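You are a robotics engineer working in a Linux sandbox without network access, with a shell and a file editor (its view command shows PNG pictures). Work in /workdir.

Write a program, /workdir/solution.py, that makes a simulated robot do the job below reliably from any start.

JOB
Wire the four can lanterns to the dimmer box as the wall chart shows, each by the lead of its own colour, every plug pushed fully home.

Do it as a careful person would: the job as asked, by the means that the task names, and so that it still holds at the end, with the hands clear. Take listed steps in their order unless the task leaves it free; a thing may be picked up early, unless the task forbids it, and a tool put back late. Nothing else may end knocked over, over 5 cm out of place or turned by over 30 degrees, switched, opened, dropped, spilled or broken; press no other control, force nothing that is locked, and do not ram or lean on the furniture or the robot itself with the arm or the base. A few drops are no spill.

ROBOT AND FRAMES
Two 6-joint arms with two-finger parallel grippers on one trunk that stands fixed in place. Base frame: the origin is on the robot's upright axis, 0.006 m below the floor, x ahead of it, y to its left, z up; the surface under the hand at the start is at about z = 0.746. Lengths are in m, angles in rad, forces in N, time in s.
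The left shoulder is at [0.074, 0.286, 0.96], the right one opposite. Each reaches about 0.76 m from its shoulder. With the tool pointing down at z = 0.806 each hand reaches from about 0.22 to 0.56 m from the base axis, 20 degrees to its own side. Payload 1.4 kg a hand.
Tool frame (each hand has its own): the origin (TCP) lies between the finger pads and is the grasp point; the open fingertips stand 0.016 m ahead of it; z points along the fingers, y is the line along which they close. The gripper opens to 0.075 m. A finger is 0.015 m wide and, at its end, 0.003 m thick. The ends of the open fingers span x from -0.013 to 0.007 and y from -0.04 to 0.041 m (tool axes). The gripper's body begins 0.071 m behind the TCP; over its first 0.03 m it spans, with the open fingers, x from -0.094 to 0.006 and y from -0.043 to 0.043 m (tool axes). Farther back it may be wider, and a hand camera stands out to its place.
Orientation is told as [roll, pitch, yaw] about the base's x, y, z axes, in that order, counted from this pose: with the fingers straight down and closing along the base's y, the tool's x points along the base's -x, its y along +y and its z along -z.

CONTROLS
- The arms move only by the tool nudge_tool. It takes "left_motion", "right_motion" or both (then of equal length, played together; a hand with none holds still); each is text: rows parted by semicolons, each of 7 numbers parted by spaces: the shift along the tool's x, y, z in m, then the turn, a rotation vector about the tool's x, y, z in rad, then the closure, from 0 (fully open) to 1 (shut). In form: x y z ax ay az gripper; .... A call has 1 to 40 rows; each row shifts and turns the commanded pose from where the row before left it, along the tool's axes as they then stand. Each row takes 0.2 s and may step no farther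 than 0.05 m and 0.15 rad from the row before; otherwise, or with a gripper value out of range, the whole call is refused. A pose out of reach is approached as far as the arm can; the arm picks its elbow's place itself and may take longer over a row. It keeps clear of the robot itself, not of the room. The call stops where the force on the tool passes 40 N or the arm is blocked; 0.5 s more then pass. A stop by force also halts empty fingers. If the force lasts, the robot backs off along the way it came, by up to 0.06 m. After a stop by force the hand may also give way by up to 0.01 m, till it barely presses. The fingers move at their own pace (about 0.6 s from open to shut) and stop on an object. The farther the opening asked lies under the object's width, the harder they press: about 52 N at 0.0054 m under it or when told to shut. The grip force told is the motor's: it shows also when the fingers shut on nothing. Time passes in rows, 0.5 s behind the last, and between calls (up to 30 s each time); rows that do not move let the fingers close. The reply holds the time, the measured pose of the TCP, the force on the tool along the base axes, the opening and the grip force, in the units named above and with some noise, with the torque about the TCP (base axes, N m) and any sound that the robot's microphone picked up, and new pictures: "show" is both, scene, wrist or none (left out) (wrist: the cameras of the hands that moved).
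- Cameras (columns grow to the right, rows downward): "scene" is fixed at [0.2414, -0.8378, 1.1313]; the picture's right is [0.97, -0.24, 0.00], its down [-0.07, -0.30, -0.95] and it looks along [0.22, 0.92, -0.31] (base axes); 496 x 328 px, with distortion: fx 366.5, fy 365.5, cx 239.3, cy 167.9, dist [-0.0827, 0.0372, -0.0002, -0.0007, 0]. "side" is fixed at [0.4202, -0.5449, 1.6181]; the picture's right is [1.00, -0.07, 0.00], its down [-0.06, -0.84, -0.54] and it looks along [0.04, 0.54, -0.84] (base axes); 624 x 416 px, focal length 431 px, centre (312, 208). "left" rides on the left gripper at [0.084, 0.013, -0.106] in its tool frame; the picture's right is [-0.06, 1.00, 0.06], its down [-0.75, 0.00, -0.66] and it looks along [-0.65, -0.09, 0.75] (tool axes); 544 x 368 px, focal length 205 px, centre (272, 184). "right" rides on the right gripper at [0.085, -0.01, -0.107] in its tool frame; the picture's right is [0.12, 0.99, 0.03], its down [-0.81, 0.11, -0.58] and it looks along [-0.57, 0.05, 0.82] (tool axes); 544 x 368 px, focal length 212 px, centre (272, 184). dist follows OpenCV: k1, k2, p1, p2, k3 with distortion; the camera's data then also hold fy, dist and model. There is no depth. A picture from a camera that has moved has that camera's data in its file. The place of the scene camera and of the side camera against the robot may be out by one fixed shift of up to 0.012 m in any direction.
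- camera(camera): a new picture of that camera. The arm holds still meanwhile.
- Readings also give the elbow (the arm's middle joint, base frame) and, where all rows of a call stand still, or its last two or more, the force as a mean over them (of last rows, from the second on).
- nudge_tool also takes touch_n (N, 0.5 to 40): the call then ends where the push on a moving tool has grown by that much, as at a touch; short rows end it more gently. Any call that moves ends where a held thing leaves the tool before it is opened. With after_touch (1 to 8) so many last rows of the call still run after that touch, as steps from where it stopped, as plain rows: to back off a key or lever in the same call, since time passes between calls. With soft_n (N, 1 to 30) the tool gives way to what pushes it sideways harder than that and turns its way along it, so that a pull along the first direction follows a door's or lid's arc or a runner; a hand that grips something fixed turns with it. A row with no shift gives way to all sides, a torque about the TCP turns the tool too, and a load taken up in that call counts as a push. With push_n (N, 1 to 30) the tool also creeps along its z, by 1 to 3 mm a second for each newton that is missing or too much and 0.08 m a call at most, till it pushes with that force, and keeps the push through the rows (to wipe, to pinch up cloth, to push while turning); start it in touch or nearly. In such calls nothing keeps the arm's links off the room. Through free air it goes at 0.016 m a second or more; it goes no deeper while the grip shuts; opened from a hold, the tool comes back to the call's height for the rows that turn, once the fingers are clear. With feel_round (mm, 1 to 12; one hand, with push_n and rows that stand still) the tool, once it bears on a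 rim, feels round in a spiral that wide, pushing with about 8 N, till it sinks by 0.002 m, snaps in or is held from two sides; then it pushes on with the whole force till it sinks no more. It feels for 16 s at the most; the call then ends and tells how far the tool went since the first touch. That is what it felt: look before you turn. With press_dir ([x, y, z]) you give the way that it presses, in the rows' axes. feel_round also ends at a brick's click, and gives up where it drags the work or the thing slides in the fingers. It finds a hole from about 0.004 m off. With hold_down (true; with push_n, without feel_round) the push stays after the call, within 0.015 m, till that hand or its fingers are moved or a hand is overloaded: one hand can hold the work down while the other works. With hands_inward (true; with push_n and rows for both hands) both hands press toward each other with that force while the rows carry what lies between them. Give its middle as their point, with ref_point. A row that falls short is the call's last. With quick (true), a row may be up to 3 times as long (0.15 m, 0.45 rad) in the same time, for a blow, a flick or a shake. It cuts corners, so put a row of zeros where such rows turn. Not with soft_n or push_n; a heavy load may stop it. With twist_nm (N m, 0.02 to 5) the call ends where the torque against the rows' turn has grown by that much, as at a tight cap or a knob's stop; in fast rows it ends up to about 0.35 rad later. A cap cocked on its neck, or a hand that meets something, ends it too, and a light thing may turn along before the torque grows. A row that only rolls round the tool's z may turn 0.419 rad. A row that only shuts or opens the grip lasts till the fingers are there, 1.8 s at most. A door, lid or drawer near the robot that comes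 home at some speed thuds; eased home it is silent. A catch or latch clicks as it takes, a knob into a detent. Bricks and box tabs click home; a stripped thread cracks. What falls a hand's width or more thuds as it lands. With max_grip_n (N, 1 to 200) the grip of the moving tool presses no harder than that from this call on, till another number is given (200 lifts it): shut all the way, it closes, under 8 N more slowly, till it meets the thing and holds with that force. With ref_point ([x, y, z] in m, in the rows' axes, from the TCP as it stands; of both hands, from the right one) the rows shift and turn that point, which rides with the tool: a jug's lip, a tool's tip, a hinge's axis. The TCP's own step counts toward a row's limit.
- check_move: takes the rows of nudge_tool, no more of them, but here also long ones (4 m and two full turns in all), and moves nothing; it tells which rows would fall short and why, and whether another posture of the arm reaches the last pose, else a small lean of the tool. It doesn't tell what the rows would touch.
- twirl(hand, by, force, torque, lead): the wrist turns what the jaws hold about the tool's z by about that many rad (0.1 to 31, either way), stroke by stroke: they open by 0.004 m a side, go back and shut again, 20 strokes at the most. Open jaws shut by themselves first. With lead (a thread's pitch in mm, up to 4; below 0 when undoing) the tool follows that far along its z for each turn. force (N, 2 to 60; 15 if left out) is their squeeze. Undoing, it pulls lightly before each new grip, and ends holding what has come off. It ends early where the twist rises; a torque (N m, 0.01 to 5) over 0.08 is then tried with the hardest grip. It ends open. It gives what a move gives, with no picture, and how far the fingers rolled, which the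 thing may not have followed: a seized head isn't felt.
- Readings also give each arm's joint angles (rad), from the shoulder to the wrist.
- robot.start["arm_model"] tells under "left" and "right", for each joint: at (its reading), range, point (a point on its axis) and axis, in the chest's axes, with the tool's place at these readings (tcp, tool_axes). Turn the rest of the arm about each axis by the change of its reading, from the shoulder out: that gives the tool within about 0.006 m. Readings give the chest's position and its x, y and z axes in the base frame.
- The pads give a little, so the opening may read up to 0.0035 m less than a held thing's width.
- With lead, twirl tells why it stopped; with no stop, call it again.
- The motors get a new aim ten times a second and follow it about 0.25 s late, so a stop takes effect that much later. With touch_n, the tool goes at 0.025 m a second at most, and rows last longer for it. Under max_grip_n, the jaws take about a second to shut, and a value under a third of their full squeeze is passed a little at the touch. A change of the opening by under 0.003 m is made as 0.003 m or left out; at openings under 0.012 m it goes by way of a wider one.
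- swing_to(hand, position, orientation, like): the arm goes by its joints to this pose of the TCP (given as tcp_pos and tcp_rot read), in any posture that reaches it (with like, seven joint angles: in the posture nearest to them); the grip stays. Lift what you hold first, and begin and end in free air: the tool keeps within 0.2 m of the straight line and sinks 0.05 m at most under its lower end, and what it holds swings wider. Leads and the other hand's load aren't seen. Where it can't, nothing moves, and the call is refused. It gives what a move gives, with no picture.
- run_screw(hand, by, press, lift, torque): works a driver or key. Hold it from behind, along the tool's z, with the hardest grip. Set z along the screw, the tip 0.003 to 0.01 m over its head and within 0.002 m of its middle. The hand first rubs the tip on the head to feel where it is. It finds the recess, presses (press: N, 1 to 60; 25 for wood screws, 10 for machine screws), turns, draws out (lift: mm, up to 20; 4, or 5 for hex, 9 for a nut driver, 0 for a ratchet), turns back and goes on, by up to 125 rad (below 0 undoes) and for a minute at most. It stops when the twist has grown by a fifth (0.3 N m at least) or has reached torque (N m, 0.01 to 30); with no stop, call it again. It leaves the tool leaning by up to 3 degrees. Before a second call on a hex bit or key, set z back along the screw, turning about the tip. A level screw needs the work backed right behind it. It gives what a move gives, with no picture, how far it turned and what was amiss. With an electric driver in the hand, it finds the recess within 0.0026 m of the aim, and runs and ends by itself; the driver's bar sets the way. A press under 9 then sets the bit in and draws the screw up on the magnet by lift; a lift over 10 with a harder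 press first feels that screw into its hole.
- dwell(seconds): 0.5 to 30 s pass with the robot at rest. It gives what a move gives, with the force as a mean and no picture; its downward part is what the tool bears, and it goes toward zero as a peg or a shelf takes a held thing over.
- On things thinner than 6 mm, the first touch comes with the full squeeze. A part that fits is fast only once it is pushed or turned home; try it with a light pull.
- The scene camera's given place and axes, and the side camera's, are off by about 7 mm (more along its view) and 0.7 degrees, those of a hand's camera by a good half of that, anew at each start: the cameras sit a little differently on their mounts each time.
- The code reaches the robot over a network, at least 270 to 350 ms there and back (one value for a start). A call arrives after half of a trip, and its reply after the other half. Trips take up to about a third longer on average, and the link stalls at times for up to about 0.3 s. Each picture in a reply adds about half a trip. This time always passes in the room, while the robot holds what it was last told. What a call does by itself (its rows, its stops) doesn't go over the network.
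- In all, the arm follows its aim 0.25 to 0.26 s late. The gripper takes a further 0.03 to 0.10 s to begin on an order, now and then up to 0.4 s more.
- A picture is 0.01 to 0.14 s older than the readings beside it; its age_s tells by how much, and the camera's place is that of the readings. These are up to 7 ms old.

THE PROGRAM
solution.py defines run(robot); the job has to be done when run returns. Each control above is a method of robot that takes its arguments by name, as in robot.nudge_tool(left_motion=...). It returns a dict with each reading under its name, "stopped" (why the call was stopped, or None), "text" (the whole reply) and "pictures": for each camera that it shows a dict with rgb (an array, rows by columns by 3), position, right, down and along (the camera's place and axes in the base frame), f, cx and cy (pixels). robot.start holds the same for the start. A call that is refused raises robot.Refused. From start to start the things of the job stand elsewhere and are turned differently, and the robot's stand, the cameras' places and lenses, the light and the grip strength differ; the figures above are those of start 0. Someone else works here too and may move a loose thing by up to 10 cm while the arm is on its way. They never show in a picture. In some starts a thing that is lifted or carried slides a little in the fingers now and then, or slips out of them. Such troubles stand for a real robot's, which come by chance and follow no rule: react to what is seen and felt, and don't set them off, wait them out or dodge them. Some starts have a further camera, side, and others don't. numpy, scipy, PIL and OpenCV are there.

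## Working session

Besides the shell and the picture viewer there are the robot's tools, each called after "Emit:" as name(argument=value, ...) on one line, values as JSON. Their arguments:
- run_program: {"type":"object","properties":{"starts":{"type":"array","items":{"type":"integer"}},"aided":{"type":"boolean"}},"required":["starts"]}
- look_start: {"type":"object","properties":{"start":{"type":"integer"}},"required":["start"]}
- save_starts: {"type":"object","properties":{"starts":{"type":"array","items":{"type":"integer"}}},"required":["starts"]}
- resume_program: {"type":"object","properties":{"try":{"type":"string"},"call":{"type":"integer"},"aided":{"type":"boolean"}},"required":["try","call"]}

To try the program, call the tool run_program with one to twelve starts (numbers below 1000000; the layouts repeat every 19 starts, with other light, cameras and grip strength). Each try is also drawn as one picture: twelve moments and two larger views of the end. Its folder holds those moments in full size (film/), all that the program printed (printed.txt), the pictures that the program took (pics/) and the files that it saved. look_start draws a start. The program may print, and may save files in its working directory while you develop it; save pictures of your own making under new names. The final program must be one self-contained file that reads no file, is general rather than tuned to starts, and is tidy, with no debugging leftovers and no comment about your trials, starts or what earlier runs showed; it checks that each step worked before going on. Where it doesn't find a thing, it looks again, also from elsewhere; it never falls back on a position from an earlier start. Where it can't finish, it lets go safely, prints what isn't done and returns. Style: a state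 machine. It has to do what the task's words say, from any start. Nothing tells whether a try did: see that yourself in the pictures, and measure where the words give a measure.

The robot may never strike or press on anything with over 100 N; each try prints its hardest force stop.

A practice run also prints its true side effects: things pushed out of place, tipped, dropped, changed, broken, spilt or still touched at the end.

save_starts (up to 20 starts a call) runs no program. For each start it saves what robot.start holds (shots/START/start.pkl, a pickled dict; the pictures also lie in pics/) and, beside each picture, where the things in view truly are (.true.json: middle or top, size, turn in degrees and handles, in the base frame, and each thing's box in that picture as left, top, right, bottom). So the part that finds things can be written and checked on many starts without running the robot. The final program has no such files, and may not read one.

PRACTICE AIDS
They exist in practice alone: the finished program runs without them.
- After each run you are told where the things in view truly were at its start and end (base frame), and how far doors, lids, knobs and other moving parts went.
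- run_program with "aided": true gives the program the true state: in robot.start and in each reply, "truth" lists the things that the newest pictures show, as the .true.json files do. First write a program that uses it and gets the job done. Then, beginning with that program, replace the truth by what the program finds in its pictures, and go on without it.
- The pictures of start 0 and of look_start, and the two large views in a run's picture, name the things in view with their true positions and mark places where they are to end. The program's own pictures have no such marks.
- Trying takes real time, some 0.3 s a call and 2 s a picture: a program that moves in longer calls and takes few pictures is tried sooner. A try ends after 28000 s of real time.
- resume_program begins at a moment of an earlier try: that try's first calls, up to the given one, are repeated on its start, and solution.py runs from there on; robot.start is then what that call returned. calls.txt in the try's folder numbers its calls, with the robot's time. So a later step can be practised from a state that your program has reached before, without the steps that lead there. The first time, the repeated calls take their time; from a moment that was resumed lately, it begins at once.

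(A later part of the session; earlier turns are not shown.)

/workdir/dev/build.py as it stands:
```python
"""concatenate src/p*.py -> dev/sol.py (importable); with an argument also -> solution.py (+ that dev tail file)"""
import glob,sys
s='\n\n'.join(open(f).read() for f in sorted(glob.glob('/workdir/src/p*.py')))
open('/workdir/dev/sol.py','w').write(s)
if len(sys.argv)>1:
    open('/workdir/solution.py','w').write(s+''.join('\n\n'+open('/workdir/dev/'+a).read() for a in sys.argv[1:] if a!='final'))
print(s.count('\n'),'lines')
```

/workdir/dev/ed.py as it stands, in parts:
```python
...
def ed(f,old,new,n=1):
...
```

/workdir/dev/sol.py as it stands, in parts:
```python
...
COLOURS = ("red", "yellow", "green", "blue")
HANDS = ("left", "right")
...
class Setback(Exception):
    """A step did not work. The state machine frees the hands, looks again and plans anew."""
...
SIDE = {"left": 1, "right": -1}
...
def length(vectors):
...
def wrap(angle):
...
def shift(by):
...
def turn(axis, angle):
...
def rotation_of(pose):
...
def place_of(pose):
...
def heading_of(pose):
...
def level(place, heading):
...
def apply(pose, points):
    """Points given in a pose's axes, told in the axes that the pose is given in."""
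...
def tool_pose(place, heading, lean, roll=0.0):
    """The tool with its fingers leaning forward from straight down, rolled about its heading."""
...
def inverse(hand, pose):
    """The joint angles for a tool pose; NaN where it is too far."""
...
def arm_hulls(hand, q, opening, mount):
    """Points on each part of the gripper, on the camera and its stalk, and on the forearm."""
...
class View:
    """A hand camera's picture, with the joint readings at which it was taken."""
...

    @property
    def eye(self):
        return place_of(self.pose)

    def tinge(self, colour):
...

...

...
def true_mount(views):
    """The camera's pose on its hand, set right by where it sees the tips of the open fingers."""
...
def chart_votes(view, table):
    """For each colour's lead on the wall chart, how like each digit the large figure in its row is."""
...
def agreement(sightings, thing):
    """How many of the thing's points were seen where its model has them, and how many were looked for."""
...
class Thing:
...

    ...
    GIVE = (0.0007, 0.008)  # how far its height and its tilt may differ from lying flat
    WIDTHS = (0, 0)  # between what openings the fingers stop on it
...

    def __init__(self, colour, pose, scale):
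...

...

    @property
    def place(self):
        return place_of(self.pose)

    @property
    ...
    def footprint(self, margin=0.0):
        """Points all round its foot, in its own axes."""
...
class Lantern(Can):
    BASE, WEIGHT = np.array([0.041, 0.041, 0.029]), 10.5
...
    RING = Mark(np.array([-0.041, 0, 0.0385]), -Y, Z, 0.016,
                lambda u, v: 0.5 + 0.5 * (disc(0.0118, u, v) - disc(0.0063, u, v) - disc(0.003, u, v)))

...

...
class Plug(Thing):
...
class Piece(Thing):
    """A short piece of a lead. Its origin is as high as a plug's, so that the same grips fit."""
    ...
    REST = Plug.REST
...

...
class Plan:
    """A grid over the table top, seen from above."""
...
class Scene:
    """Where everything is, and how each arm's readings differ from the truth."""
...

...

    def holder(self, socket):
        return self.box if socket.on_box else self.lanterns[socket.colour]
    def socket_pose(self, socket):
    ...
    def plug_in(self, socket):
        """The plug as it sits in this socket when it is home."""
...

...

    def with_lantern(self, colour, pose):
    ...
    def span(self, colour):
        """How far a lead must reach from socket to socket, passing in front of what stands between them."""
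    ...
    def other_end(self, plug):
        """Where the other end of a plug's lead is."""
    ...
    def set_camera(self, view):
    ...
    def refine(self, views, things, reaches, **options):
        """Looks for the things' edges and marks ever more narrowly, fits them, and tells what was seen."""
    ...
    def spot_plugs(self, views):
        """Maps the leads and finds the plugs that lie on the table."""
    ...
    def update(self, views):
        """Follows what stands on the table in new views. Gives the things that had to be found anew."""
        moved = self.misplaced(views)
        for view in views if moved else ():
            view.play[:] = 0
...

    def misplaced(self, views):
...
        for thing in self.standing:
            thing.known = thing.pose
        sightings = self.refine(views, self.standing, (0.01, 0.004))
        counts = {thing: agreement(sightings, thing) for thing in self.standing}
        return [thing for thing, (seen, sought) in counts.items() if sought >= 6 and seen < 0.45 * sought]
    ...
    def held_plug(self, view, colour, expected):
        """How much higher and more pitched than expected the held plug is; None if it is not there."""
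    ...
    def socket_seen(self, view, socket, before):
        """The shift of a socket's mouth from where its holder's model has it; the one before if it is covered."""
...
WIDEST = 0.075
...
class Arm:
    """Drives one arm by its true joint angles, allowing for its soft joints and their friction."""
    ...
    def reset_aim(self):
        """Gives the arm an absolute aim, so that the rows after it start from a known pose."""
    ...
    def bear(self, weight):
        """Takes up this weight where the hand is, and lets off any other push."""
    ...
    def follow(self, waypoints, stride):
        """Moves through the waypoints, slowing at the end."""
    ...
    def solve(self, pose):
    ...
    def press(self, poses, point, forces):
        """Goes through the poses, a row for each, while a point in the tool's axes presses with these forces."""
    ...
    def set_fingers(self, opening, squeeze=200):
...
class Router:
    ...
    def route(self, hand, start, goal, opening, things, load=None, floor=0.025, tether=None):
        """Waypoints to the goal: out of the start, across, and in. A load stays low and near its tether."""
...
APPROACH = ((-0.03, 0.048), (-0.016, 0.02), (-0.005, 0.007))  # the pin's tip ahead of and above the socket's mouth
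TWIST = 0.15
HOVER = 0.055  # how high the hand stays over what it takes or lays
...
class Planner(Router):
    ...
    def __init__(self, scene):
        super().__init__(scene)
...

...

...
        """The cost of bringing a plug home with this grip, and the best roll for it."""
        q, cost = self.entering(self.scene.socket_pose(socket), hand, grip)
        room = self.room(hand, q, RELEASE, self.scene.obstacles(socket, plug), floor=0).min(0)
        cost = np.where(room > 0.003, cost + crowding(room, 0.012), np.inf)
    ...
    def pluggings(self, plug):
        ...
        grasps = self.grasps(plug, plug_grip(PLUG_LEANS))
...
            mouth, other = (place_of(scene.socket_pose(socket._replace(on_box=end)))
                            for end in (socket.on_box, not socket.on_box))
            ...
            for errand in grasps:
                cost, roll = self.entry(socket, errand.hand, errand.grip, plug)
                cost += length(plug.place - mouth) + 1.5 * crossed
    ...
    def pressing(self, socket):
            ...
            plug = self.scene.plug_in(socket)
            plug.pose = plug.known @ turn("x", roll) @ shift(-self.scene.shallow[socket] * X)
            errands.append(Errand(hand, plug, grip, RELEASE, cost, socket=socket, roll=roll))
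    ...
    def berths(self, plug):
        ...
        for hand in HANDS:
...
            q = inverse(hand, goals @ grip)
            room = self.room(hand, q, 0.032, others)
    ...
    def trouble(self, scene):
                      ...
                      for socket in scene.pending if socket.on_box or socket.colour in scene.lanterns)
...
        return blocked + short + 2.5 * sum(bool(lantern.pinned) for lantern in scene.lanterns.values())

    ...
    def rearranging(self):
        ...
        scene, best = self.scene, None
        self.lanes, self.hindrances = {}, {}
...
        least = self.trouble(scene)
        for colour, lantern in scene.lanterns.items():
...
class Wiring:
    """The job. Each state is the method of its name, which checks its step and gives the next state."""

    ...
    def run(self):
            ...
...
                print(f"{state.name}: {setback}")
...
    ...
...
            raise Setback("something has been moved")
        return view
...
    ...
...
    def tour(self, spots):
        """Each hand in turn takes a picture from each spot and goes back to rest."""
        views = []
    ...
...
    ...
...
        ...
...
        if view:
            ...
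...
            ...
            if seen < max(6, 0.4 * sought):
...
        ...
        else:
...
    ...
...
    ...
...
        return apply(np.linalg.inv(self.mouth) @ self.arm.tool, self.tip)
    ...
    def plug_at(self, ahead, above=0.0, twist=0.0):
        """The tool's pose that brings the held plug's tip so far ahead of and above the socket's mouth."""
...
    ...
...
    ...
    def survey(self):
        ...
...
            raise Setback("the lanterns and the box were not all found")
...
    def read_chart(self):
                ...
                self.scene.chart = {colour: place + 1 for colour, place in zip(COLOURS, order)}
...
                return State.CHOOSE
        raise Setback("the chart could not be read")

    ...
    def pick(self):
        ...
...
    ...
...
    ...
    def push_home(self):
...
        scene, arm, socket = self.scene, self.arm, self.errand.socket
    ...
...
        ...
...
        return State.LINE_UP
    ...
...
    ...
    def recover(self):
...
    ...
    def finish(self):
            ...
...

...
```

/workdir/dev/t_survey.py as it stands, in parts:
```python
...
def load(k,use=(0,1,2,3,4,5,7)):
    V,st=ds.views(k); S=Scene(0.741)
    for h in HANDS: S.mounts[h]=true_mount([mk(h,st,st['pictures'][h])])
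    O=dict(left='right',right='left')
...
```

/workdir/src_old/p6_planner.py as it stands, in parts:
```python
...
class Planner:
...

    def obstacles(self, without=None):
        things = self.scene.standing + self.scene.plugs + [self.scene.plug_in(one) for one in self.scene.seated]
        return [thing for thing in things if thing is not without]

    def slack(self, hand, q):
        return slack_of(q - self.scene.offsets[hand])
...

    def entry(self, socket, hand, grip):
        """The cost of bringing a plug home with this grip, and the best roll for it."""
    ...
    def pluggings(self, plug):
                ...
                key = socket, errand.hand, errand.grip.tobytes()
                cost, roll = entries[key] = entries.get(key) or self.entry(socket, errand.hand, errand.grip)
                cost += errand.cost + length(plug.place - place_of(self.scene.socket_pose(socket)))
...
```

View /workdir/start0/pics/000_side.png

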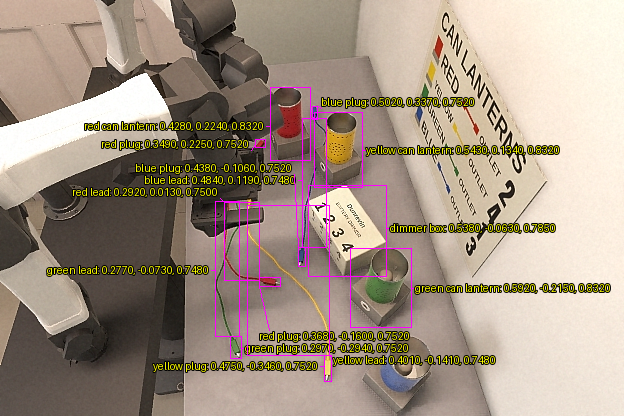

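```bash
cd /workdir && cat > src/p7_machine.py <<'EOF'
# ---------------------------------------------------------------- the state machine

# Where the right hand looks from (place, heading, lean); the left hand mirrors them.
REST = ((0.31, -0.41, 1.01), 0.15, 0.1)
OVERVIEWS = (((0.28, -0.17, 0.98), 0, 0), REST)
MORE_VIEWS = (((0.45, -0.36, 1.04), 0, 0.3), ((0.45, -0.14, 1.04), 0.1, 0.35), ((0.42, -0.16, 1.0), 0, 0.85))
LOW_VIEWS = (((0.35, -0.13, 0.9), 0.1, 0.6), ((0.33, -0.45, 0.92), 0.5, 0.45))
CHART_VIEWS = (((0.45, -0.1, 1.11), 0.1, 1.3), ((0.47, -0.25, 1.15), 0.2, 1.25), ((0.48, 0, 1.16), 0.2, 1.3))

# The push on a plug, onward and downward; the downward part keeps the socket's holder from sliding away.
PUSHES = np.array([(3, 2), (4, 4.5), (6, 7.5), (9, 12), (11, 15), (14, 18), (17, 21), (20, 22), (24, 22), (27, 20)])
ASIDES = (0, 0.003, -0.003)  # where the pin feels for the hole, one try after the other
SHORT, LOOSE = 0.0035, 0.012  # from what gap on a plug is not home, and not in its socket at all
MOST_ERRANDS, MOST_SETBACKS = 45, 25


class State(Enum):
    SURVEY = auto()
    READ_CHART = auto()
    LOOK = auto()
    CHOOSE = auto()
    LIFT_LANTERN = auto()
    PICK = auto()
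    REGRIP = auto()
    LINE_UP = auto()
    FIND_HOLE = auto()
    PUSH_HOME = auto()
    BACK_OFF = auto()
    LAY = auto()
    LOWER = auto()
    LET_GO = auto()
    RECOVER = auto()
    FINISH = auto()


class Wiring:
    """The job. Each state is the method of its name, which checks its step and gives the next state."""

    def __init__(self, robot):
        self.robot, self.scene = robot, Scene(table=0.741)
        self.planner = Planner(self.scene)
        self.arms = {hand: Arm(robot, hand, self.scene) for hand in HANDS}
        self.errand = self.mouth = self.failed = None
        self.gripped = None  # the pose of what is held, in the tool's axes, as it was taken
        self.slides = []  # how far the pictures since have shown it to be from there
        self.setbacks = self.errands = self.misses = self.fruitless = 0

    def run(self):
        state = State.SURVEY
        while state:
            try:
                state = getattr(self, state.name.lower())()
            except (Setback, self.robot.Refused) as setback:
                print(f"{state.name}: {setback}")
                self.failed, self.setbacks = state, self.setbacks + 1
                state = State.RECOVER if self.setbacks < MOST_SETBACKS + 5 else State.FINISH

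    # -- moving and looking

    @property
    def arm(self):
        return self.arms[self.errand.hand]

    def view(self, arm):
        other = next(one for one in self.arms.values() if one is not arm)
        hulls = arm_hulls(other.hand, other.q, other.opening, self.scene.mounts[other.hand])
        picture = self.robot.camera(camera=arm.hand)["pictures"][arm.hand]
        return self.scene.set_camera(View(picture, arm.hand, arm.readings, arm.opening, hulls))

    def glance(self):
        """A view from the working hand, in which everything must still stand where it stood."""
        view = self.view(self.arm)
        if self.scene.update([view]):
            raise Setback("something has been moved")
        return view

    def felt(self, view, pose):
        """A pose seen in the newest view, as the arm's own readings would have it."""
        return self.arm.tool @ np.linalg.inv(view.tool) @ pose

    def travel(self, arm, pose):
        """Brings an empty hand to a pose by a free way."""
        arm.follow(self.planner.route(arm.hand, arm.q, arm.solve(pose), arm.opening, self.scene.obstacles()), 0.04)

    def viewpoint(self, hand, spot):
        (x, y, z), heading, lean = spot
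        return tool_pose((x, -SIDE[hand] * y, z), -SIDE[hand] * heading, lean)

    def in_turn(self):
        """The arms, the one that is more in the other's way first."""
        return sorted(self.arms.values(), key=lambda arm: SIDE[arm.hand] * place_of(arm.tool)[1])

    def tour(self, spots):
        """Each hand in turn takes a picture from each spot and goes back to rest."""
        views = []
        for arm in self.in_turn():
            for spot in spots:
                self.travel(arm, self.viewpoint(arm.hand, spot))
                views.append(self.view(arm))
            self.rest(arm)
        return views

    def rest(self, arm):
        pose = self.viewpoint(arm.hand, REST)
        if length(place_of(pose - arm.tool)) > 0.03:
            self.travel(arm, pose)

    # -- holding

    @property
    def held(self):
        """The pose of what is held, in the tool's axes."""
        rise, pitch = np.median(self.slides[-3:] or [(0, 0)], 0)
        return self.gripped @ shift(rise * Z) @ turn("y", pitch)

    @property
    def holding(self):
        least, most = self.errand.thing.WIDTHS
        return least < self.arm.opening < most

    def check_hold(self, view=None):
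        thing = self.errand.thing
        if not self.holding:
            raise Setback(f"the {thing} is not in the hand")
        if view:
            slide = self.scene.held_plug(view, thing.colour, self.gripped)
            if slide is None:
                raise Setback(f"the {thing} is not held well")
            self.slides.append(slide)

    def close_in(self, pose):
        """Opens the hand, brings it to this pose near the errand's thing, and tells where that is."""
        scene, thing = self.scene, self.errand.thing
        self.arm.set_fingers(self.errand.opening)
        self.travel(self.arm, pose)
        view = self.glance()
        if isinstance(thing, Plug):
            thing.known = thing.pose
            seen, sought = agreement(scene.refine([view], [*scene.standing, thing], (0.008, 0.004, 0.002)), thing)
            if seen < max(6, 0.4 * sought):
                raise Setback(f"the {thing} is not where it was")
        return self.felt(view, thing.pose)

    def grasp(self, pose, sink):
        """Brings the fingers down astride a plug or a lead, again if they land off it, and shuts them."""
        arm, errand = self.arm, self.errand
        target = shift(-sink * Z) @ pose @ errand.grip
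        for _ in range(4):
            arm.move(shift(0.021 * Z) @ target, target, stride=0.01)
            off = errand.grip @ np.linalg.inv(arm.tool) @ pose
            if (abs(place_of(off) - 0.0007 * X) < (0.004, errand.opening / 2 - 0.005, 0.0065)).all():
                break
            target = shift(0.7 * pose[:3, :2] @ place_of(off)[:2]) @ target
        else:
            raise Setback(f"the fingers do not get astride the {errand.thing}")
        self.shut(np.linalg.inv(errand.grip) @ shift(place_of(off) * X) @ turn("y", rotation_of(off)[1]))

    def shut(self, gripped):
        self.gripped, self.slides = gripped, []
        self.arm.set_fingers(0, self.errand.thing.SQUEEZE)
        self.check_hold()

    def carry(self, pose):
        """Brings the hand with what it holds to a pose by a free way."""
        scene, arm, thing = self.scene, self.arm, self.errand.thing
        floor, tether = (0, None) if isinstance(thing, Lantern) else (0.025, scene.other_end(thing))
        arm.follow(self.planner.route(arm.hand, arm.q, arm.solve(pose), arm.opening, scene.obstacles(thing),
                                      apply(self.held, thing.footprint()), floor, tether), 0.025)
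        self.check_hold()

    # -- plugging

    @property
    def tip(self):
        return apply(self.held, Plug.TIP * self.scene.scale * X)

    def reached(self):
        """Where the held plug's tip is, in the axes of the socket's mouth."""
        return apply(np.linalg.inv(self.mouth) @ self.arm.tool, self.tip)

    def in_hole(self):
        ahead, *off = self.reached()
        return length(off) < 0.0055 + max(0, ahead - 0.003)

    def plug_at(self, ahead, above=0.0, twist=0.0):
        """The tool's pose that brings the held plug's tip so far ahead of and above the socket's mouth."""
        plug = plug_before(self.mouth, self.scene.scale, ahead, above, self.errand.roll + twist)
        return plug @ np.linalg.inv(self.held)

    def twist(self, before, after):
        """Rolls the plug to and fro where it is, while the push on it goes from one value to another."""
        ahead, *off = self.reached()
        poses = shift(self.mouth[:3, 1:3] @ off) @ self.plug_at(ahead, 0, TWIST * np.sin(np.arange(19) * np.pi / 3))
        pushes = before + np.outer(np.arange(1, 20).clip(0, 4) / 4, after - before)
        self.arm.press(poses, self.tip, pushes @ [self.mouth[:3, 0], -Z])

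    # -- the states

    def survey(self):
        scene = self.scene
        firsts = {hand: View(self.robot.start["pictures"][hand], hand, arm.readings, arm.opening, [])
                  for hand, arm in self.arms.items() if hand not in scene.mounts}
        scene.mounts.update({hand: first.mount for hand, first in firsts.items()})
        for arm in self.in_turn() if firsts else ():
            arm.reset_aim()
            self.rest(arm)
            scene.mounts[arm.hand] = true_mount([firsts[arm.hand], self.view(arm)])
            arm.set_fingers(0)
        if not scene.survey(self.tour(MORE_VIEWS + LOW_VIEWS[:1] + OVERVIEWS + LOW_VIEWS[1:])):
            raise Setback("the lanterns and the box were not all found")
        return State.CHOOSE if scene.chart else State.READ_CHART

    def read_chart(self):
        votes = np.zeros((4, 4))
        for spot in CHART_VIEWS:
            votes += sum(chart_votes(view, self.scene.table) for view in self.tour([spot]))
            (second, _), (first, order) = sorted((votes[range(4), order].sum(), order)
                                                 for order in itertools.permutations(range(4)))[-2:]
            if first > second + 0.3:
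                self.scene.chart = {colour: place + 1 for colour, place in zip(COLOURS, order)}
                print("The chart shows these outlets:", self.scene.chart)
                return State.CHOOSE
        raise Setback("the chart could not be read")

    def look(self):
        scene, views = self.scene, []
        for spots in (OVERVIEWS, MORE_VIEWS + LOW_VIEWS[:1]):
            views += self.tour(spots)
            moved, gaps = scene.update(views), scene.gaps(views)
            scene.spot_plugs(views)
            doubt = moved or self.fruitless or max(gaps.values(), default=0) > SHORT
            if len(scene.plugs) == len(scene.pending) and not doubt:
                break
        scene.shallow = {socket: gap for socket, gap in gaps.items() if SHORT < gap <= LOOSE}
        for socket in (socket for socket, gap in gaps.items() if gap > LOOSE):
            del scene.seated[socket]
            scene.spot_plugs(views)
        scene.refine(views, scene.standing + scene.plugs, (0.005, 0.003))
        for arm in self.arms.values():
            arm.reset_aim()
        return State.CHOOSE

    def choose(self):
        scene = self.scene
        if not (scene.pending or scene.shallow) or self.errands >= MOST_ERRANDS or self.setbacks >= MOST_SETBACKS:
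            return State.FINISH
        self.errand = self.planner.next_errand()
        if not self.errand:
            self.fruitless += 1
            return State.LOOK if self.fruitless < 3 else State.FINISH
        self.errands, self.misses, self.fruitless = self.errands + 1, 0, 0
        if isinstance(self.errand.thing, Lantern):
            return State.LIFT_LANTERN
        return State.REGRIP if self.errand.socket in scene.seated else State.PICK

    def lift_lantern(self):
        arm, lantern, grip = self.arm, self.errand.thing, self.errand.grip
        self.planner.failures[lantern.colour] += 0.5
        pose = self.close_in(lantern.pose @ grip @ CAN_APPROACH)
        arm.move(pose @ grip @ shift(-0.05 * Z), pose @ grip)
        self.shut(np.linalg.inv(grip))
        self.gripped = np.linalg.inv(arm.tool) @ pose
        arm.bear(Lantern.WEIGHT)
        arm.move(shift(LIFT * Z) @ pose @ np.linalg.inv(self.held), stride=0.01)
        self.check_hold()
        return State.LAY

    def pick(self):
        arm, errand, thing = self.arm, self.errand, self.errand.thing
        attempt = thing.whereabouts, arm.hand
        self.planner.failures[attempt] += 0.5
        pose = self.close_in(shift(HOVER * Z) @ thing.pose @ errand.grip)
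        self.grasp(level(place_of(pose), heading_of(pose)), sink=0.004)
        arm.move(shift(HOVER * Z) @ arm.tool, stride=0.02)
        self.check_hold(self.view(arm) if errand.socket else None)
        if not errand.socket:
            return State.LAY
        cost, errand.roll = self.planner.entry(errand.socket, arm.hand, np.linalg.inv(self.held), thing)
        if np.isinf(cost):
            raise Setback(f"the {thing} sits too awry in the hand")
        self.planner.failures[attempt] -= 0.5
        return State.LINE_UP

    def regrip(self):
        scene, errand, socket = self.scene, self.errand, self.errand.socket
        self.planner.failures[socket, errand.hand] += 0.5
        pose = self.close_in(shift(HOVER * Z) @ errand.thing.pose @ errand.grip @ shift(-0.02 * Z))
        self.mouth = pose @ np.linalg.inv(errand.thing.pose) @ scene.socket_pose(socket)
        self.grasp(level(place_of(pose), heading_of(self.mouth)) @ turn("x", errand.roll), sink=0)
        return State.PUSH_HOME

    def line_up(self):
        scene, arm, socket = self.scene, self.arm, self.errand.socket
        self.planner.failures[socket, arm.hand] += 0.15
        self.mouth, off = scene.socket_pose(socket), np.zeros(3)
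        for move, stop in zip((self.carry, arm.move, arm.move), APPROACH):
            move(self.plug_at(*stop))
            view = self.glance()
            self.check_hold(view)
            off = scene.socket_seen(view, socket, off)
            self.mouth = self.felt(view, shift(off) @ scene.socket_pose(socket)) @ shift(ASIDES[self.misses] * Y)
        return State.FIND_HOLE

    def find_hole(self):
        """Draws the pin down the socket's face, swaying it lightly, so that it catches in the hole."""
        sway = np.append(np.resize([2.3, 2.3, -2.3, -2.3], 23), 0)
        self.arm.snapped = False
        self.arm.press(self.plug_at(0, np.linspace(0.007, -0.011, len(sway))), self.tip,
                       PUSHES[0, 0] * self.mouth[:3, 0] + np.outer(sway, self.mouth[:3, 1]))
        if self.in_hole():
            self.twist(*PUSHES[:2])
        return State.PUSH_HOME if self.in_hole() else State.BACK_OFF

    def push_home(self):
        """Pushes ever harder till the plug snaps in, and once more so that it is fully home."""
        scene, arm, socket = self.scene, self.arm, self.errand.socket
        scene.seated[socket] = self.errand.roll
        for before, after in itertools.pairwise(PUSHES[1:]):
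            snapped = arm.snapped
            self.twist(before, after)
            if snapped:
                break
            view = self.view(arm)
            scene.misplaced([view])
            self.mouth = self.felt(view, scene.socket_pose(socket))
            if not (arm.snapped or self.in_hole()):
                del scene.seated[socket]
                return State.BACK_OFF
        arm.snapped = False
        return State.LET_GO

    def back_off(self):
        arm = self.arm
        arm.bear(0)
        ahead, *off = self.reached()
        poses = self.plug_at(ahead - np.arange(1, 7) * 0.004, 0, np.resize([TWIST, -TWIST, 0], 6))
        arm.move(*shift(self.mouth[:3, 1:3] @ off) @ poses)
        self.misses += 1
        if self.misses == len(ASIDES):
            raise Setback(f"the {self.errand.thing} does not find its socket")
        return State.LINE_UP

    def lay(self):
        thing = self.errand.thing
        pose = self.errand.goal @ np.linalg.inv(self.held)
        self.carry(shift((LIFT if isinstance(thing, Lantern) else HOVER) * Z) @ pose)
        self.arm.move(shift(-0.005 * Z) @ pose, stride=0.01)
        return State.LET_GO

    def lower(self):
        """Brings what is held straight down as far as there is room."""
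        scene, arm, thing = self.scene, self.arm, self.errand.thing
        drop = place_of(arm.tool @ self.held)[2] - scene.table - thing.rest + 0.004
        q = inverse(arm.hand, raised(np.linspace(0, -drop, 30), arm.tool)[:, 0])
        room = self.planner.room(arm.hand, q, arm.opening, scene.obstacles(thing), apply(self.held, thing.footprint()))
        arm.follow(q[np.minimum.accumulate(room) >= min(room[0], 0)], 0.015)
        return State.LET_GO

    def let_go(self):
        scene, arm, thing = self.scene, self.arm, self.errand.thing
        holding = self.holding
        arm.bear(0)
        pose, self.gripped = arm.tool @ self.held, None
        if holding:
            thing.pose = level((*place_of(pose)[:2], scene.table + thing.rest), heading_of(pose))
        scene.plugs = [plug for plug in scene.plugs if plug is not thing]
        if isinstance(thing, Lantern):
            arm.set_fingers(WIDEST)
            arm.move(arm.tool @ CAN_APPROACH)
        else:
            arm.set_fingers(RELEASE)
            arm.move(shift(0.02 * Z) @ arm.tool @ shift(-0.015 * Z))
        return State.LOOK

    def recover(self):
        """Frees the hand: a plug is left in its socket, all else is laid where it can be taken again."""
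        scene, errand = self.scene, self.errand
        for arm in (arm for arm in self.arms.values() if not arm.weight):
            arm.reset_aim()
        if self.gripped is None:
            return State.FINISH if self.setbacks >= MOST_SETBACKS else State.LOOK if scene.chart else State.SURVEY
        if errand.socket in scene.seated or self.failed == State.LOWER or self.arm.opening < Piece.WIDTHS[0]:
            return State.LET_GO
        if self.failed == State.LAY or not self.holding or not errand.socket:
            return State.LOWER
        source, errand.thing.pose = errand.thing.pose, self.arm.tool @ self.held
        berth = self.planner.carrying([errand], *self.planner.berths(errand.thing))
        self.errand = berth or replace(errand, goal=source, socket=None)
        return State.LAY

    def finish(self):
        for arm in self.in_turn():
            try:
                arm.set_fingers(max(RELEASE, min(arm.opening + 0.015, WIDEST)))
                self.rest(arm)
            except (Setback, self.robot.Refused) as setback:
                print(f"The {arm.hand} hand is not clear: {setback}")
        for socket in (*self.scene.pending, *self.scene.shallow):
            print(f"Not done: the {socket.colour} lead is not home in the {'box' if socket.on_box else 'lantern'}.")
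        if not (self.scene.pending or self.scene.shallow):
            print("All four lanterns are wired.")


def run(robot):
    Wiring(robot).run()
EOF
cd dev && python3 - <<'EOF'
from ed import *
ed('p3','''    WIDTHS = (0, 0)  # between what openings the fingers stop on it
''','''    WIDTHS = (0, 0)  # between what openings the fingers stop on it
    SQUEEZE = 200  # how hard they may press it
''')
ed('p3','''    @property
    def place(self):
        return place_of(self.pose)
''','''    def __str__(self):
        return f"{self.colour} {type(self).__name__.lower()}"

    @property
    def place(self):
        return place_of(self.pose)
''')
ed('p3','    WIDTHS = (0.05, 0.068)\n','    WIDTHS, SQUEEZE = (0.05, 0.068), 30\n')
ed('p3','    WIDTHS = (0.0006, 0.006)','    WIDTHS, SQUEEZE = (0.0006, 0.006), 15')
ed('p4','''        for thing in self.standing:
            thing.known = thing.pose
        moved = self.misplaced(views)
''','''        moved = self.misplaced(views)
''')
ed('p4','''    def misplaced(self, views):
''','''    def misplaced(self, views):
        """Fits what stands to new views, and gives the things that are not where they were."""
        for thing in self.standing:
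            thing.known = thing.pose
''')
ed('p4','''    def obstacles(self, without=None):
        """Everything on the table, but for one thing or the plug in one socket."""
        seated = [self.plug_in(one) for one in self.seated if one != without and self.holder(one) is not without]
        return [thing for thing in self.standing + self.plugs + seated if thing is not without]
''','''    def obstacles(self, *without):
        """Everything on the table, but for these things and the plugs in these sockets."""
        seated = [self.plug_in(one) for one in self.seated if one not in without and self.holder(one) not in without]
        return [thing for thing in self.standing + self.plugs + seated if thing not in without]
''')
ed('p6','''    def entry(self, socket, hand, grip):''','''    def entry(self, socket, hand, grip, plug=None):''')
ed('p6','self.scene.obstacles(socket), floor=0)','self.scene.obstacles(socket, plug), floor=0)')
ed('p6','self.entry(socket, errand.hand, errand.grip)','self.entry(socket, errand.hand, errand.grip, plug)')
ed('p6','''            entry = min([3] + [self.entry(one, hand, grip)[0] for one in scene.pending if one.colour == plug.colour])
''','''            entry = min([3] + [self.entry(socket, hand, grip, plug)[0] for socket in scene.sockets_for(plug)])
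''')
ed('p6','''        for socket in (socket for socket in scene.pending if socket.colour == plug.colour):
''','''        for socket in scene.sockets_for(plug):
''')
ed('p4','''    def holder(self, socket):''','''    def sockets_for(self, thing):
        return [socket for socket in self.pending if socket.colour == thing.colour]

    def holder(self, socket):''')
ed('p6','plug.pose @ turn("x", roll) @ shift(-self.scene.shallow[socket] * X)','plug.known @ turn("x", roll) @ shift(-self.scene.shallow[socket] * X)')
ed('p6','''        short = sum(60 * max(0, scene.span(colour) - LEAD_SPAN * scene.scale) for colour in scene.lanterns)
''','''        short = sum(60 * max(0, scene.span(colour) - self.spans[colour]) for colour in scene.lanterns)
''')
ed('p6','''        self.lanes, self.hindrances = {}, {}
        least''','''        self.lanes, self.hindrances = {}, {}
        self.spans = {colour: max(LEAD_SPAN * scene.scale, 0 if scene.sockets_for(lantern) else scene.span(colour))
                      for colour, lantern in scene.lanterns.items()}
        least''')
ed('p6','self.failures, self.lanes, self.hindrances = Counter(), {}, {}','self.failures, self.lanes, self.hindrances, self.spans = Counter(), {}, {}, {}')
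EOF
cat > log.py <<'EOF'
# ---- dev logging tail
import os,sys,time,pickle,traceback,copy
os.environ['OMP_NUM_THREADS']='1'; cv2.setNumThreads(1)
np.set_printoptions(precision=1,suppress=True,linewidth=200)
class Spy:
    def __init__(s,r): s.r=r; s.start=r.start; s.Refused=r.Refused; s.n=0; s.t=0; s.truth=r.start.get('truth')
    def __getattr__(s,name):
        def call(**k):
            s.n+=1; r=getattr(s.r,name)(**k); s.t=r.get('time_s',s.t)
            if name=='camera':
                s.truth=r.get('truth'); TRUTH[s.n]=(s.truth,r['left_width'],r['right_width'])
            for l in r['text'].split('\n'):
                if l.startswith(('heard','stop')) or 'out of reach' in l: print('   !',s.n,l[:250])
            return r
        return call
MOVES=[]; TRUTH={}
def hook(cls,name,after=None,before=None):
    f=getattr(cls,name)
    def g(self,*a,**k):
        b=before(self,*a,**k) if before else None
        r=f(self,*a,**k)
        if after: after(self,r,b,*a,**k)
        return r
    setattr(cls,name,g)
def desc(t): return f'{t} {np.round(t.place[:2]*1000).astype(int)} {np.degrees(t.heading):.0f}'
def sk(s): return s.colour[0]+'LB'[s.on_box]
def snapshot(W):
    S=copy.copy(W.scene); S.plan=None; S.leads={c:cv2.imencode('.png',np.uint8(g.clip(0,1)*255))[1] for c,g in S.leads.items()}
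    D={k:v for k,v in W.__dict__.items() if k not in('robot','scene','planner','arms','views')}
    D.update(scene=S,planner={k:v for k,v in W.planner.__dict__.items() if k not in('scene','lanes','hindrances')},arms={h:{k:v for k,v in a.__dict__.items() if k not in('robot','scene')} for h,a in W.arms.items()})
    return D
def state_in(name):
    def before(W):
        print(f'[{W.robot.n}] t{W.robot.t:.0f} r{time.time()-T0:.0f} {name}')
        if name in('choose','look','finish','line_up','recover'): pickle.dump(snapshot(W),open(f'snap_{W.robot.n}.pkl','wb'))
    return before
def chosen(W,r,b):
    e=W.errand
    if e and r!=State.FINISH: print(' =>',W.robot.n,e.hand,desc(e.thing),'->',sk(e.socket) if e.socket else (np.round(place_of(e.goal)[:2]*1000).tolist(),round(np.degrees(heading_of(e.goal)))),f'cost {e.cost:.2f} lean {np.arccos(-e.grip[2,2]):.2f} hd {np.degrees(np.arctan2(-e.grip[0,1],e.grip[1,1])):.0f} roll {e.roll} open {e.opening}')
def install():
    import types
    m=types.ModuleType('sol'); m.__dict__.update(globals()); sys.modules['sol']=m
    for v in list(globals().values()):
        if isinstance(v,type) and v.__module__==__name__: v.__module__='sol'
    for st in State: hook(Wiring,st.name.lower(),before=state_in(st.name.lower()))
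    hook(Wiring,'choose',after=chosen)
    hook(Arm,'take',after=lambda a,r,b,reply:MOVES.append((a.hand,a.robot.n,None,None,a.readings,getattr(a,'command',None),a.opening,a.force)))
    hook(Wiring,'shut',after=lambda W,r,b,g:print(f'    shut [{W.robot.n}]',place_of(W.errand.grip@g)[:1]*1000,'w',W.arm.opening))
    def held(W,r,b,view=None):
        if view: print(f'    held [{W.robot.n}] {W.slides[-1][0]*1000:.1f} {np.degrees(W.slides[-1][1]):.1f} w',W.arm.opening)
    hook(Wiring,'check_hold',after=held)
    hook(Wiring,'carry',after=lambda W,r,b,p:print(f'    carry [{W.robot.n}] lag',place_of(W.arm.tool-p)*1000))
    hook(Wiring,'find_hole',before=lambda W:print('    from',W.reached()*1000))
    hook(Wiring,'in_hole',after=lambda W,r,b:print(f'    tip [{W.robot.n}]',W.reached()*1000,'' if r else 'MISS'))
    hook(Wiring,'twist',before=lambda W,*a:W.reached(),after=lambda W,r,b,f,g:print(f'    twist',g,'d',(W.reached()-b)*1000,'F',W.arm.force@W.mouth[:3,:3]))
    hook(Scene,'gaps',after=lambda S,r,b,v:print('    gaps',len(v),' '.join(f'{sk(s)} {g*1000:.1f}' for s,g in r.items())))
    hook(Scene,'spot_plugs',after=lambda S,r,b,v:len(S.plugs)!=len(S.pending) and print('    plugs',len(v),''.join(p.colour[0] for p in S.plugs),'of',''.join(s.colour[0] for s in S.pending)))
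    def upd(S,r,b,views):
        o=[f'{t.colour} {(t.place-place_of(p))[:2]*1000} {np.degrees(wrap(t.heading-heading_of(p))):.0f}' for t,p in zip(S.standing,b) if length(t.place-place_of(p))>.006 or abs(wrap(t.heading-heading_of(p)))>.08]
        if o or r: print('    update',len(views),o,[t.colour for t in r])
    hook(Scene,'update',before=lambda S,v:[t.pose for t in S.standing],after=upd)
def restore(W,f):
    D=pickle.load(open(f,'rb')); S=D.pop('scene'); S.plan=Plan(0.001); S.leads={c:cv2.imdecode(g,0).astype(np.float32)/255 for c,g in S.leads.items()}
    W.scene.__dict__.update(S.__dict__); W.planner.__dict__.update(D.pop('planner'))
    for h,a in D.pop('arms').items(): W.arms[h].__dict__.update(a)
    W.__dict__.update(D); W.robot.n=int(f.split('_')[-1][:-4])
def body(W): W.run()
MOST_SETBACKS=4; MOST_ERRANDS=22
def run(robot):
    global T0; T0=time.time(); install()
    o=sys.stdout; sys.stdout=open('out.txt','w',buffering=1)
    try: W=Wiring(Spy(robot)); body(W)
    except Exception: traceback.print_exc(file=sys.stdout); print('CRASH',file=o)
    finally: pickle.dump(MOVES,open('moves.pkl','wb')); pickle.dump(TRUTH,open('truth.pkl','wb')); sys.stdout=o
    print('seated',len(W.scene.seated),'errands',W.errands,'setbacks',W.setbacks)
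EOF
python3 build.py log.py && time python3 t_survey.py
```

```text
1891 lines
0 tab 0.8 s 0.992 shift [-0.2 13.7] dev 9.5 yaw [1.5 2.1 1.7 1.2 1.2] plugs 8 11.7 3 t 11 [][((80), (83)), ((71), (71)), ((89), (89)), ((83), (83)), ((64), (64))]
1 tab 0.5 s 1.004 shift [-5.2 -0.7] dev 0.9 yaw [-0.3 -0.3  0.1 -0.6 -0.4] plugs 8 1.3 3 t 11 [][((41), (41)), ((74), (75)), ((75), (77)), ((60), (60)), ((68), (68))]
2 tab 0.0 s 1.001 shift [-10.   11.8] dev 8.6 yaw [1.5 1.5 1.9 1.3 0.8] plugs 8 10.9 2 t 11 [][((67), (68)), ((99), (99)), ((90), (90)), ((100), (101)), ((46), (46))]
3 tab 3.5 s 0.986 shift [-7.   3.7] dev 3.8 yaw [0.6 1.  0.3 0.  0.6] plugs 8 3.8 3 t 11 [][((84), (85)), ((128), (129)), ((89), (92)), ((64), (66)), ((64), (64))]
4 tab 0.1 s 0.996 shift [7.6 7.5] dev 5.0 yaw [1.1 1.2 1.  1.3 1. ] plugs 8 6.5 3 t 11 [][((74), (74)), ((83), (83)), ((81), (81)), ((57), (59)), ((76), (76))]
5 tab -3.5 s 1.003 shift [ 6.1 27.5] dev 12.4 yaw [2.3 2.5 2.6 2.2 3.2] plugs 8 17.7 5 t 11 [][((84), (84)), ((69), (72)), ((81), (81)), ((93), (94)), ((92), (92))]
6 tab -1.4 s 0.997 shift [2.1 1.7] dev 3.3 yaw [ 0.   0.1  0.4  0.2 -0.1] plugs 8 3.7 2 t 11 [][((73), (73)), ((82), (82)), ((73), (73)), ((51), (51)), ((46), 46)]
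7 tab 1.5 s 1.002 shift [-6.1 -0.6] dev 1.1 yaw [ 0.6 -0.5 -0.4  0.1 -0.6] plugs 8 2.4 3 t 11 [][((55), (55)), ((86), (86)), ((67), (68)), ((77), (80)), ((70), (70))]
8 tab 0.2 s 0.995 shift [  2.1 -15.3] dev 10.0 yaw [-1.7 -2.5 -1.6 -2.2 -1.7] plugs 8 9.4 3 t 11 [][((79), (83)), ((82), (82)), ((59), (60)), ((59), (60)), ((48), 48)]
9 tab 3.8 s 0.989 shift [-4.2  4.1] dev 3.5 yaw [ 0.2 -0.4  0.2  0.7  0.4] plugs 8 5.5 3 t 11 [][((95), (98)), ((75), (77)), ((68), (70)), ((74), (76)), ((80), (80))]
10 tab -1.4 s 0.996 shift [21.   5.6] dev 3.0 yaw [ 1.  -0.1  0.5  0.3] plugs 8 3.6 4 t 11 [][((57), (57)), ((80), (80)), ((70), (76)), ((122), (123)), ((94), 94)]
11 tab 0.2 s 1.001 shift [-8.  13.2] dev 9.1 yaw [1.4 1.6 1.2 2.3 1.2] plugs 8 11.6 4 t 11 [][((80), (80)), ((87), (87)), ((66), (66)), ((60), (63)), ((96), 96)]
12 tab -0.7 s 1.011 shift [ -2.3 -21.7] dev 8.3 yaw [-2.2 -2.  -1.5 -1.1 -2.3] plugs 8 14.4 4 t 11 [][((78), (78)), ((94), (94)), ((91), (93)), ((63), (63)), ((40), (40))]
13 tab 2.6 s 0.989 shift [-5.6  2.1] dev 3.2 yaw [ 0.5  0.7  0.9  0.8 -0.3] plugs 8 3.8 2 t 11 [][((96), (98)), ((96), (97)), ((75), (78)), ((51), (53)), ((60), (60))]
14 tab 1.1 s 0.997 shift [-3.5  7.1] dev 6.0 yaw [0.7 0.1 1.  0.8 0.8] plugs 8 8.3 3 t 11 [][((73), (74)), ((99), (101)), ((79), (79)), ((55), (56)), ((40), (40))]
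15 tab 1.2 s 0.997 shift [-14.5  -5.6] dev 3.3 yaw [-1.2 -0.8 -0.7 -0.8 -0.4] plugs 8 5.2 2 t 10 [][((71), (72)), ((88), (88)), ((57), (59)), ((56), (59)), ((68), (68))]
16 tab -0.9 s 1.005 shift [  0.5 -11.2] dev 8.1 yaw [-2.2 -1.7 -1.3 -1.  -1.2] plugs 8 10.7 4 t 11 [][((72), (72)), ((100), (101)), ((85), (86)), ((66), (66)), ((62), (62))]
17 tab 4.9 s 0.992 shift [  9.  -11.3] dev 7.5 yaw [-1.5 -1.1 -1.5 -1.9 -1.3] plugs 8 9.4 3 t 12 [][((59), (59)), ((88), (88)), ((93), (95)), ((54), (56)), ((46), (46))]
18 tab -0.6 s 0.990 shift [ 0.2 -6.8] dev 2.4 yaw [-0.8 -0.7 -1.5 -1.  -0.8] plugs 8 5.9 4 t 11 [][((53), (53)), ((82), (82)), ((77), (77)), ((90), (92)), ((76), (76))]
real	2m15.059s
user	4m7.419s
sys	0m3.426s
```

Emit:
run_program(starts=[3,11,13,14], aided=true)

```text
start 3: the program ran to its end; ended at 7 s after 3 calls; force stops 0; side effects: none; picture: runs/033_start3/film.png
truly, at the start (base frame, m): green lead middle [0.206, -0.007, 0.738]; green plug middle [0.319, 0.179, 0.742], turned -64.0 degrees; green plug middle [0.202, -0.216, 0.742], turned -108.0 degrees; red lead middle [0.326, -0.125, 0.738]; red plug middle [0.318, 0.08, 0.742], turned -58.0 degrees; red plug middle [0.226, -0.309, 0.742], turned -90.0 degrees; blue lead middle [0.357, -0.004, 0.738]; blue plug middle [0.344, 0.222, 0.742], turned -136.0 degrees; blue plug middle [0.335, -0.232, 0.742], turned 4.0 degrees; yellow lead middle [0.36, -0.12, 0.738]; yellow plug middle [0.381, 0.108, 0.742], turned 159.0 degrees; yellow plug middle [0.333, -0.347, 0.742], turned -16.0 degrees; green can lantern middle [0.455, -0.264, 0.816], turned -67.0 degrees; yellow can lantern middle [0.499, 0.02, 0.816], turned -92.0 degrees; blue can lantern middle [0.42, -0.467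, 0.816], turned -151.0 degrees; red can lantern middle [0.491, 0.195, 0.816], turned -113.0 degrees
truly, at the end (base frame, m): green lead middle [0.206, -0.007, 0.738]; green plug middle [0.319, 0.179, 0.742], turned -64.0 degrees; green plug middle [0.202, -0.216, 0.742], turned -108.0 degrees; red lead middle [0.326, -0.125, 0.738]; red plug middle [0.318, 0.08, 0.742], turned -58.0 degrees; red plug middle [0.226, -0.309, 0.742], turned -90.0 degrees; blue lead middle [0.357, -0.004, 0.738]; blue plug middle [0.344, 0.222, 0.742], turned -136.0 degrees; blue plug middle [0.335, -0.232, 0.742], turned 4.0 degrees; yellow lead middle [0.36, -0.12, 0.738]; yellow plug middle [0.381, 0.108, 0.742], turned 159.0 degrees; yellow plug middle [0.333, -0.347, 0.742], turned -16.0 degrees; green can lantern middle [0.455, -0.264, 0.816], turned -67.0 degrees; blue can lantern middle [0.42, -0.467, 0.816], turned -151.0 degrees; red can lantern middle [0.491, 0.195, 0.816], turned -113.0 degrees; dimmer box middle [0.549, -0.129, 0.773], turned -87.0 degrees
CRASH
seated 0 errands 0 setbacks 0

start 11: the program ran to its end; ended at 7 s after 3 calls; force stops 0; side effects: none; picture: runs/033_start11/film.png
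truly, at the start (base frame, m): green lead middle [0.288, 0.159, 0.748]; green plug middle [0.405, 0.346, 0.751], turned -137.0 degrees; green plug middle [0.22, -0.054, 0.751], turned -100.0 degrees; red lead middle [0.313, -0.053, 0.748]; red plug middle [0.359, 0.172, 0.751], turned -40.0 degrees; red plug middle [0.268, -0.279, 0.751], turned -55.0 degrees; blue lead middle [0.398, 0.051, 0.748]; blue plug middle [0.448, 0.271, 0.751], turned -100.0 degrees; blue plug middle [0.388, -0.155, 0.751], turned -102.0 degrees; yellow lead middle [0.43, -0.126, 0.748]; yellow plug middle [0.435, 0.104, 0.751], turned -112.0 degrees; yellow plug middle [0.425, -0.356, 0.751], turned -105.0 degrees; green can lantern middle [0.503, -0.148, 0.83], turned -99.0 degrees; dimmer box middle [0.517, 0.018, 0.784], turned -96.0 degrees; blue can lantern middle [0.501, -0.279, 0.83], turned -46.0 degrees; red can lantern middle [0.504, 0.323, 0.83], turned -117.0 degrees
truly, at the end (base frame, m): green lead middle [0.288, 0.159, 0.748]; green plug middle [0.405, 0.346, 0.751], turned -137.0 degrees; green plug middle [0.22, -0.054, 0.751], turned -100.0 degrees; red lead middle [0.313, -0.053, 0.748]; red plug middle [0.359, 0.172, 0.751], turned -40.0 degrees; red plug middle [0.268, -0.279, 0.751], turned -55.0 degrees; blue lead middle [0.398, 0.051, 0.748]; blue plug middle [0.448, 0.271, 0.751], turned -100.0 degrees; blue plug middle [0.388, -0.155, 0.751], turned -102.0 degrees; yellow lead middle [0.43, -0.126, 0.748]; yellow plug middle [0.435, 0.104, 0.751], turned -112.0 degrees; yellow plug middle [0.425, -0.356, 0.751], turned -105.0 degrees; blue can lantern middle [0.501, -0.279, 0.83], turned -46.0 degrees; dimmer box middle [0.517, 0.018, 0.784], turned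 -96.0 degrees; green can lantern middle [0.503, -0.148, 0.83], turned -99.0 degrees; red can lantern middle [0.504, 0.323, 0.83], turned -117.0 degrees
CRASH
seated 0 errands 0 setbacks 0

start 13: the program ran to its end; ended at 6 s after 3 calls; force stops 0; side effects: none; picture: runs/033_start13/film.png
truly, at the start (base frame, m): green lead middle [0.335, 0.11, 0.746]; green plug middle [0.367, 0.317, 0.748], turned -12.0 degrees; green plug middle [0.31, -0.085, 0.748], turned -101.0 degrees; red lead middle [0.379, -0.015, 0.745]; red plug middle [0.309, 0.186, 0.748], turned -33.0 degrees; red plug middle [0.328, -0.226, 0.748], turned -99.0 degrees; blue lead middle [0.396, -0.034, 0.746]; blue plug middle [0.405, 0.187, 0.748], turned -143.0 degrees; blue plug middle [0.433, -0.246, 0.748], turned -51.0 degrees; yellow lead middle [0.399, -0.136, 0.744]; yellow plug middle [0.436, 0.092, 0.748], turned -142.0 degrees; yellow plug middle [0.362, -0.363, 0.748], turned -105.0 degrees; green can lantern middle [0.51, -0.187, 0.829], turned -116.0 degrees; blue can lantern middle [0.528, -0.387, 0.829], turned -121.0 degrees; yellow can lantern middle [0.556, 0.116, 0.829], turned -89.0 degrees; red can lantern middle [0.51, 0.295, 0.829], turned -33.0 degrees
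truly, at the end (base frame, m): green lead middle [0.335, 0.11, 0.746]; green plug middle [0.367, 0.317, 0.748], turned -12.0 degrees; green plug middle [0.31, -0.085, 0.748], turned -101.0 degrees; red lead middle [0.379, -0.015, 0.745]; red plug middle [0.309, 0.186, 0.748], turned -33.0 degrees; red plug middle [0.328, -0.226, 0.748], turned -99.0 degrees; blue lead middle [0.396, -0.034, 0.746]; blue plug middle [0.405, 0.187, 0.748], turned -143.0 degrees; blue plug middle [0.433, -0.246, 0.748], turned -51.0 degrees; yellow lead middle [0.399, -0.136, 0.744]; yellow plug middle [0.436, 0.092, 0.748], turned -142.0 degrees; yellow plug middle [0.362, -0.363, 0.748], turned -105.0 degrees; green can lantern middle [0.51, -0.187, 0.829], turned -116.0 degrees; blue can lantern middle [0.528, -0.387, 0.829], turned -121.0 degrees; red can lantern middle [0.51, 0.295, 0.829], turned -33.0 degrees; dimmer box middle [0.629, -0.059, 0.782], turned -111.0 degrees
CRASH
seated 0 errands 0 setbacks 0

start 14: the program ran to its end; ended at 6 s after 3 calls; force stops 0; side effects: none; picture: runs/033_start14/film.png
truly, at the start (base frame, m): green lead middle [0.239, -0.019, 0.744]; green plug middle [0.257, 0.198, 0.748], turned -139.0 degrees; green plug middle [0.288, -0.228, 0.748], turned -46.0 degrees; red lead middle [0.377, -0.225, 0.744]; red plug middle [0.423, -0.001, 0.748], turned -98.0 degrees; red plug middle [0.311, -0.441, 0.748], turned -74.0 degrees; blue lead middle [0.371, -0.035, 0.744]; blue plug middle [0.321, 0.174, 0.748], turned -101.0 degrees; blue plug middle [0.34, -0.247, 0.748], turned -136.0 degrees; yellow lead middle [0.407, -0.13, 0.744]; yellow plug middle [0.419, 0.1, 0.748], turned -77.0 degrees; yellow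 plug middle [0.396, -0.36, 0.748], turned 108.0 degrees; green can lantern middle [0.552, -0.281, 0.828], turned -120.0 degrees; red can lantern middle [0.474, 0.215, 0.828], turned -74.0 degrees; dimmer box middle [0.543, -0.083, 0.781], turned -48.0 degrees; blue can lantern middle [0.539, -0.405, 0.828], turned -105.0 degrees
truly, at the end (base frame, m): green lead middle [0.239, -0.019, 0.744]; green plug middle [0.257, 0.198, 0.748], turned -139.0 degrees; green plug middle [0.288, -0.228, 0.748], turned -46.0 degrees; red lead middle [0.377, -0.225, 0.744]; red plug middle [0.423, -0.001, 0.748], turned -98.0 degrees; red plug middle [0.311, -0.441, 0.748], turned -74.0 degrees; blue lead middle [0.371, -0.035, 0.744]; blue plug middle [0.321, 0.174, 0.748], turned -101.0 degrees; blue plug middle [0.34, -0.247, 0.748], turned -136.0 degrees; yellow lead middle [0.407, -0.13, 0.744]; yellow plug middle [0.419, 0.1, 0.748], turned -77.0 degrees; yellow plug middle [0.396, -0.36, 0.748], turned 108.0 degrees; green can lantern middle [0.552, -0.281, 0.828], turned -120.0 degrees; red can lantern middle [0.474, 0.215, 0.828], turned -74.0 degrees; dimmer box middle [0.543, -0.083, 0.781], turned -48.0 degrees; blue can lantern middle [0.539, -0.405, 0.828], turned -105.0 degrees
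CRASH
seated 0 errands 0 setbacks 0
```

```bash
cd /workdir && tail -22 runs/033_start3/out.txt
```

```text
[0] t0 r0 survey
Traceback (most recent call last):
  File "solution.py", line 1965, in run
    try: W=Wiring(Spy(robot)); body(W)
                               ~~~~^^^
  File "solution.py", line 1960, in body
    def body(W): W.run()
                 ~~~~~^^
  File "solution.py", line 1538, in run
    state = getattr(self, state.name.lower())()
  File "solution.py", line 1914, in g
    r=f(self,*a,**k)
  File "solution.py", line 1693, in survey
    scene.mounts[arm.hand] = true_mount([firsts[arm.hand], self.view(arm)])
                                                           ~~~~~~~~~^^^^^
  File "solution.py", line 1553, in view
    picture = self.robot.camera(camera=arm.hand)["pictures"][arm.hand]
              ~~~~~~~~~~~~~~~~~^^^^^^^^^^^^^^^^^
  File "solution.py", line 1904, in call
    s.truth=r.get('truth'); TRUTH[s.n]=(s.truth,r['left_width'],r['right_width'])
                                                ~^^^^^^^^^^^^^^
KeyError: 'left_width'
```

```bash
cd /workdir/dev && sed -i "s/TRUTH\[s.n\]=(s.truth,r\['left_width'\],r\['right_width'\])/TRUTH[s.n]=s.truth/" log.py && python3 build.py log.py && python3 -m pyflakes sol.py 2>&1 | head; cat > lg.sh <<'EOF'
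#!/bin/bash
# compact log
grep -v -E '\] t[0-9]+ r[0-9]+ (pick|let_go|lay|recover|choose|find_hole|push_home|lift_lantern)' /workdir/runs/$1/out.txt | cut -c1-170
EOF
chmod +x lg.sh; python3 t_plan.py 3 11
```

```text
1891 lines
python3.13: No module named pyflakes
 3 rL:0.3/0.7 rB:0.3/0.3 yL:0.3/0.3 yB:0.4/0.3 gL: - /0.3 gB:0.3/0.3 bL: - /0.3 bB:0.3/0.3 | r9.0(0.9) r0.9 y0.8 y0.6 g9.0(X) g0.6 b3.7(2.3) b1.2 t 1
11 rL:0.2/ -  rB:0.2/0.2 yL: - / -  yB:0.2/0.2 gL:0.2/0.2 gB:0.2/0.2 bL: - /0.2 bB:0.2/0.2 | r9.0(0.4) r1.9(0.3) y9.0(2.2) y9.0(0.6) g0.5 g0.5 b0.4 b0.7 t 2
```

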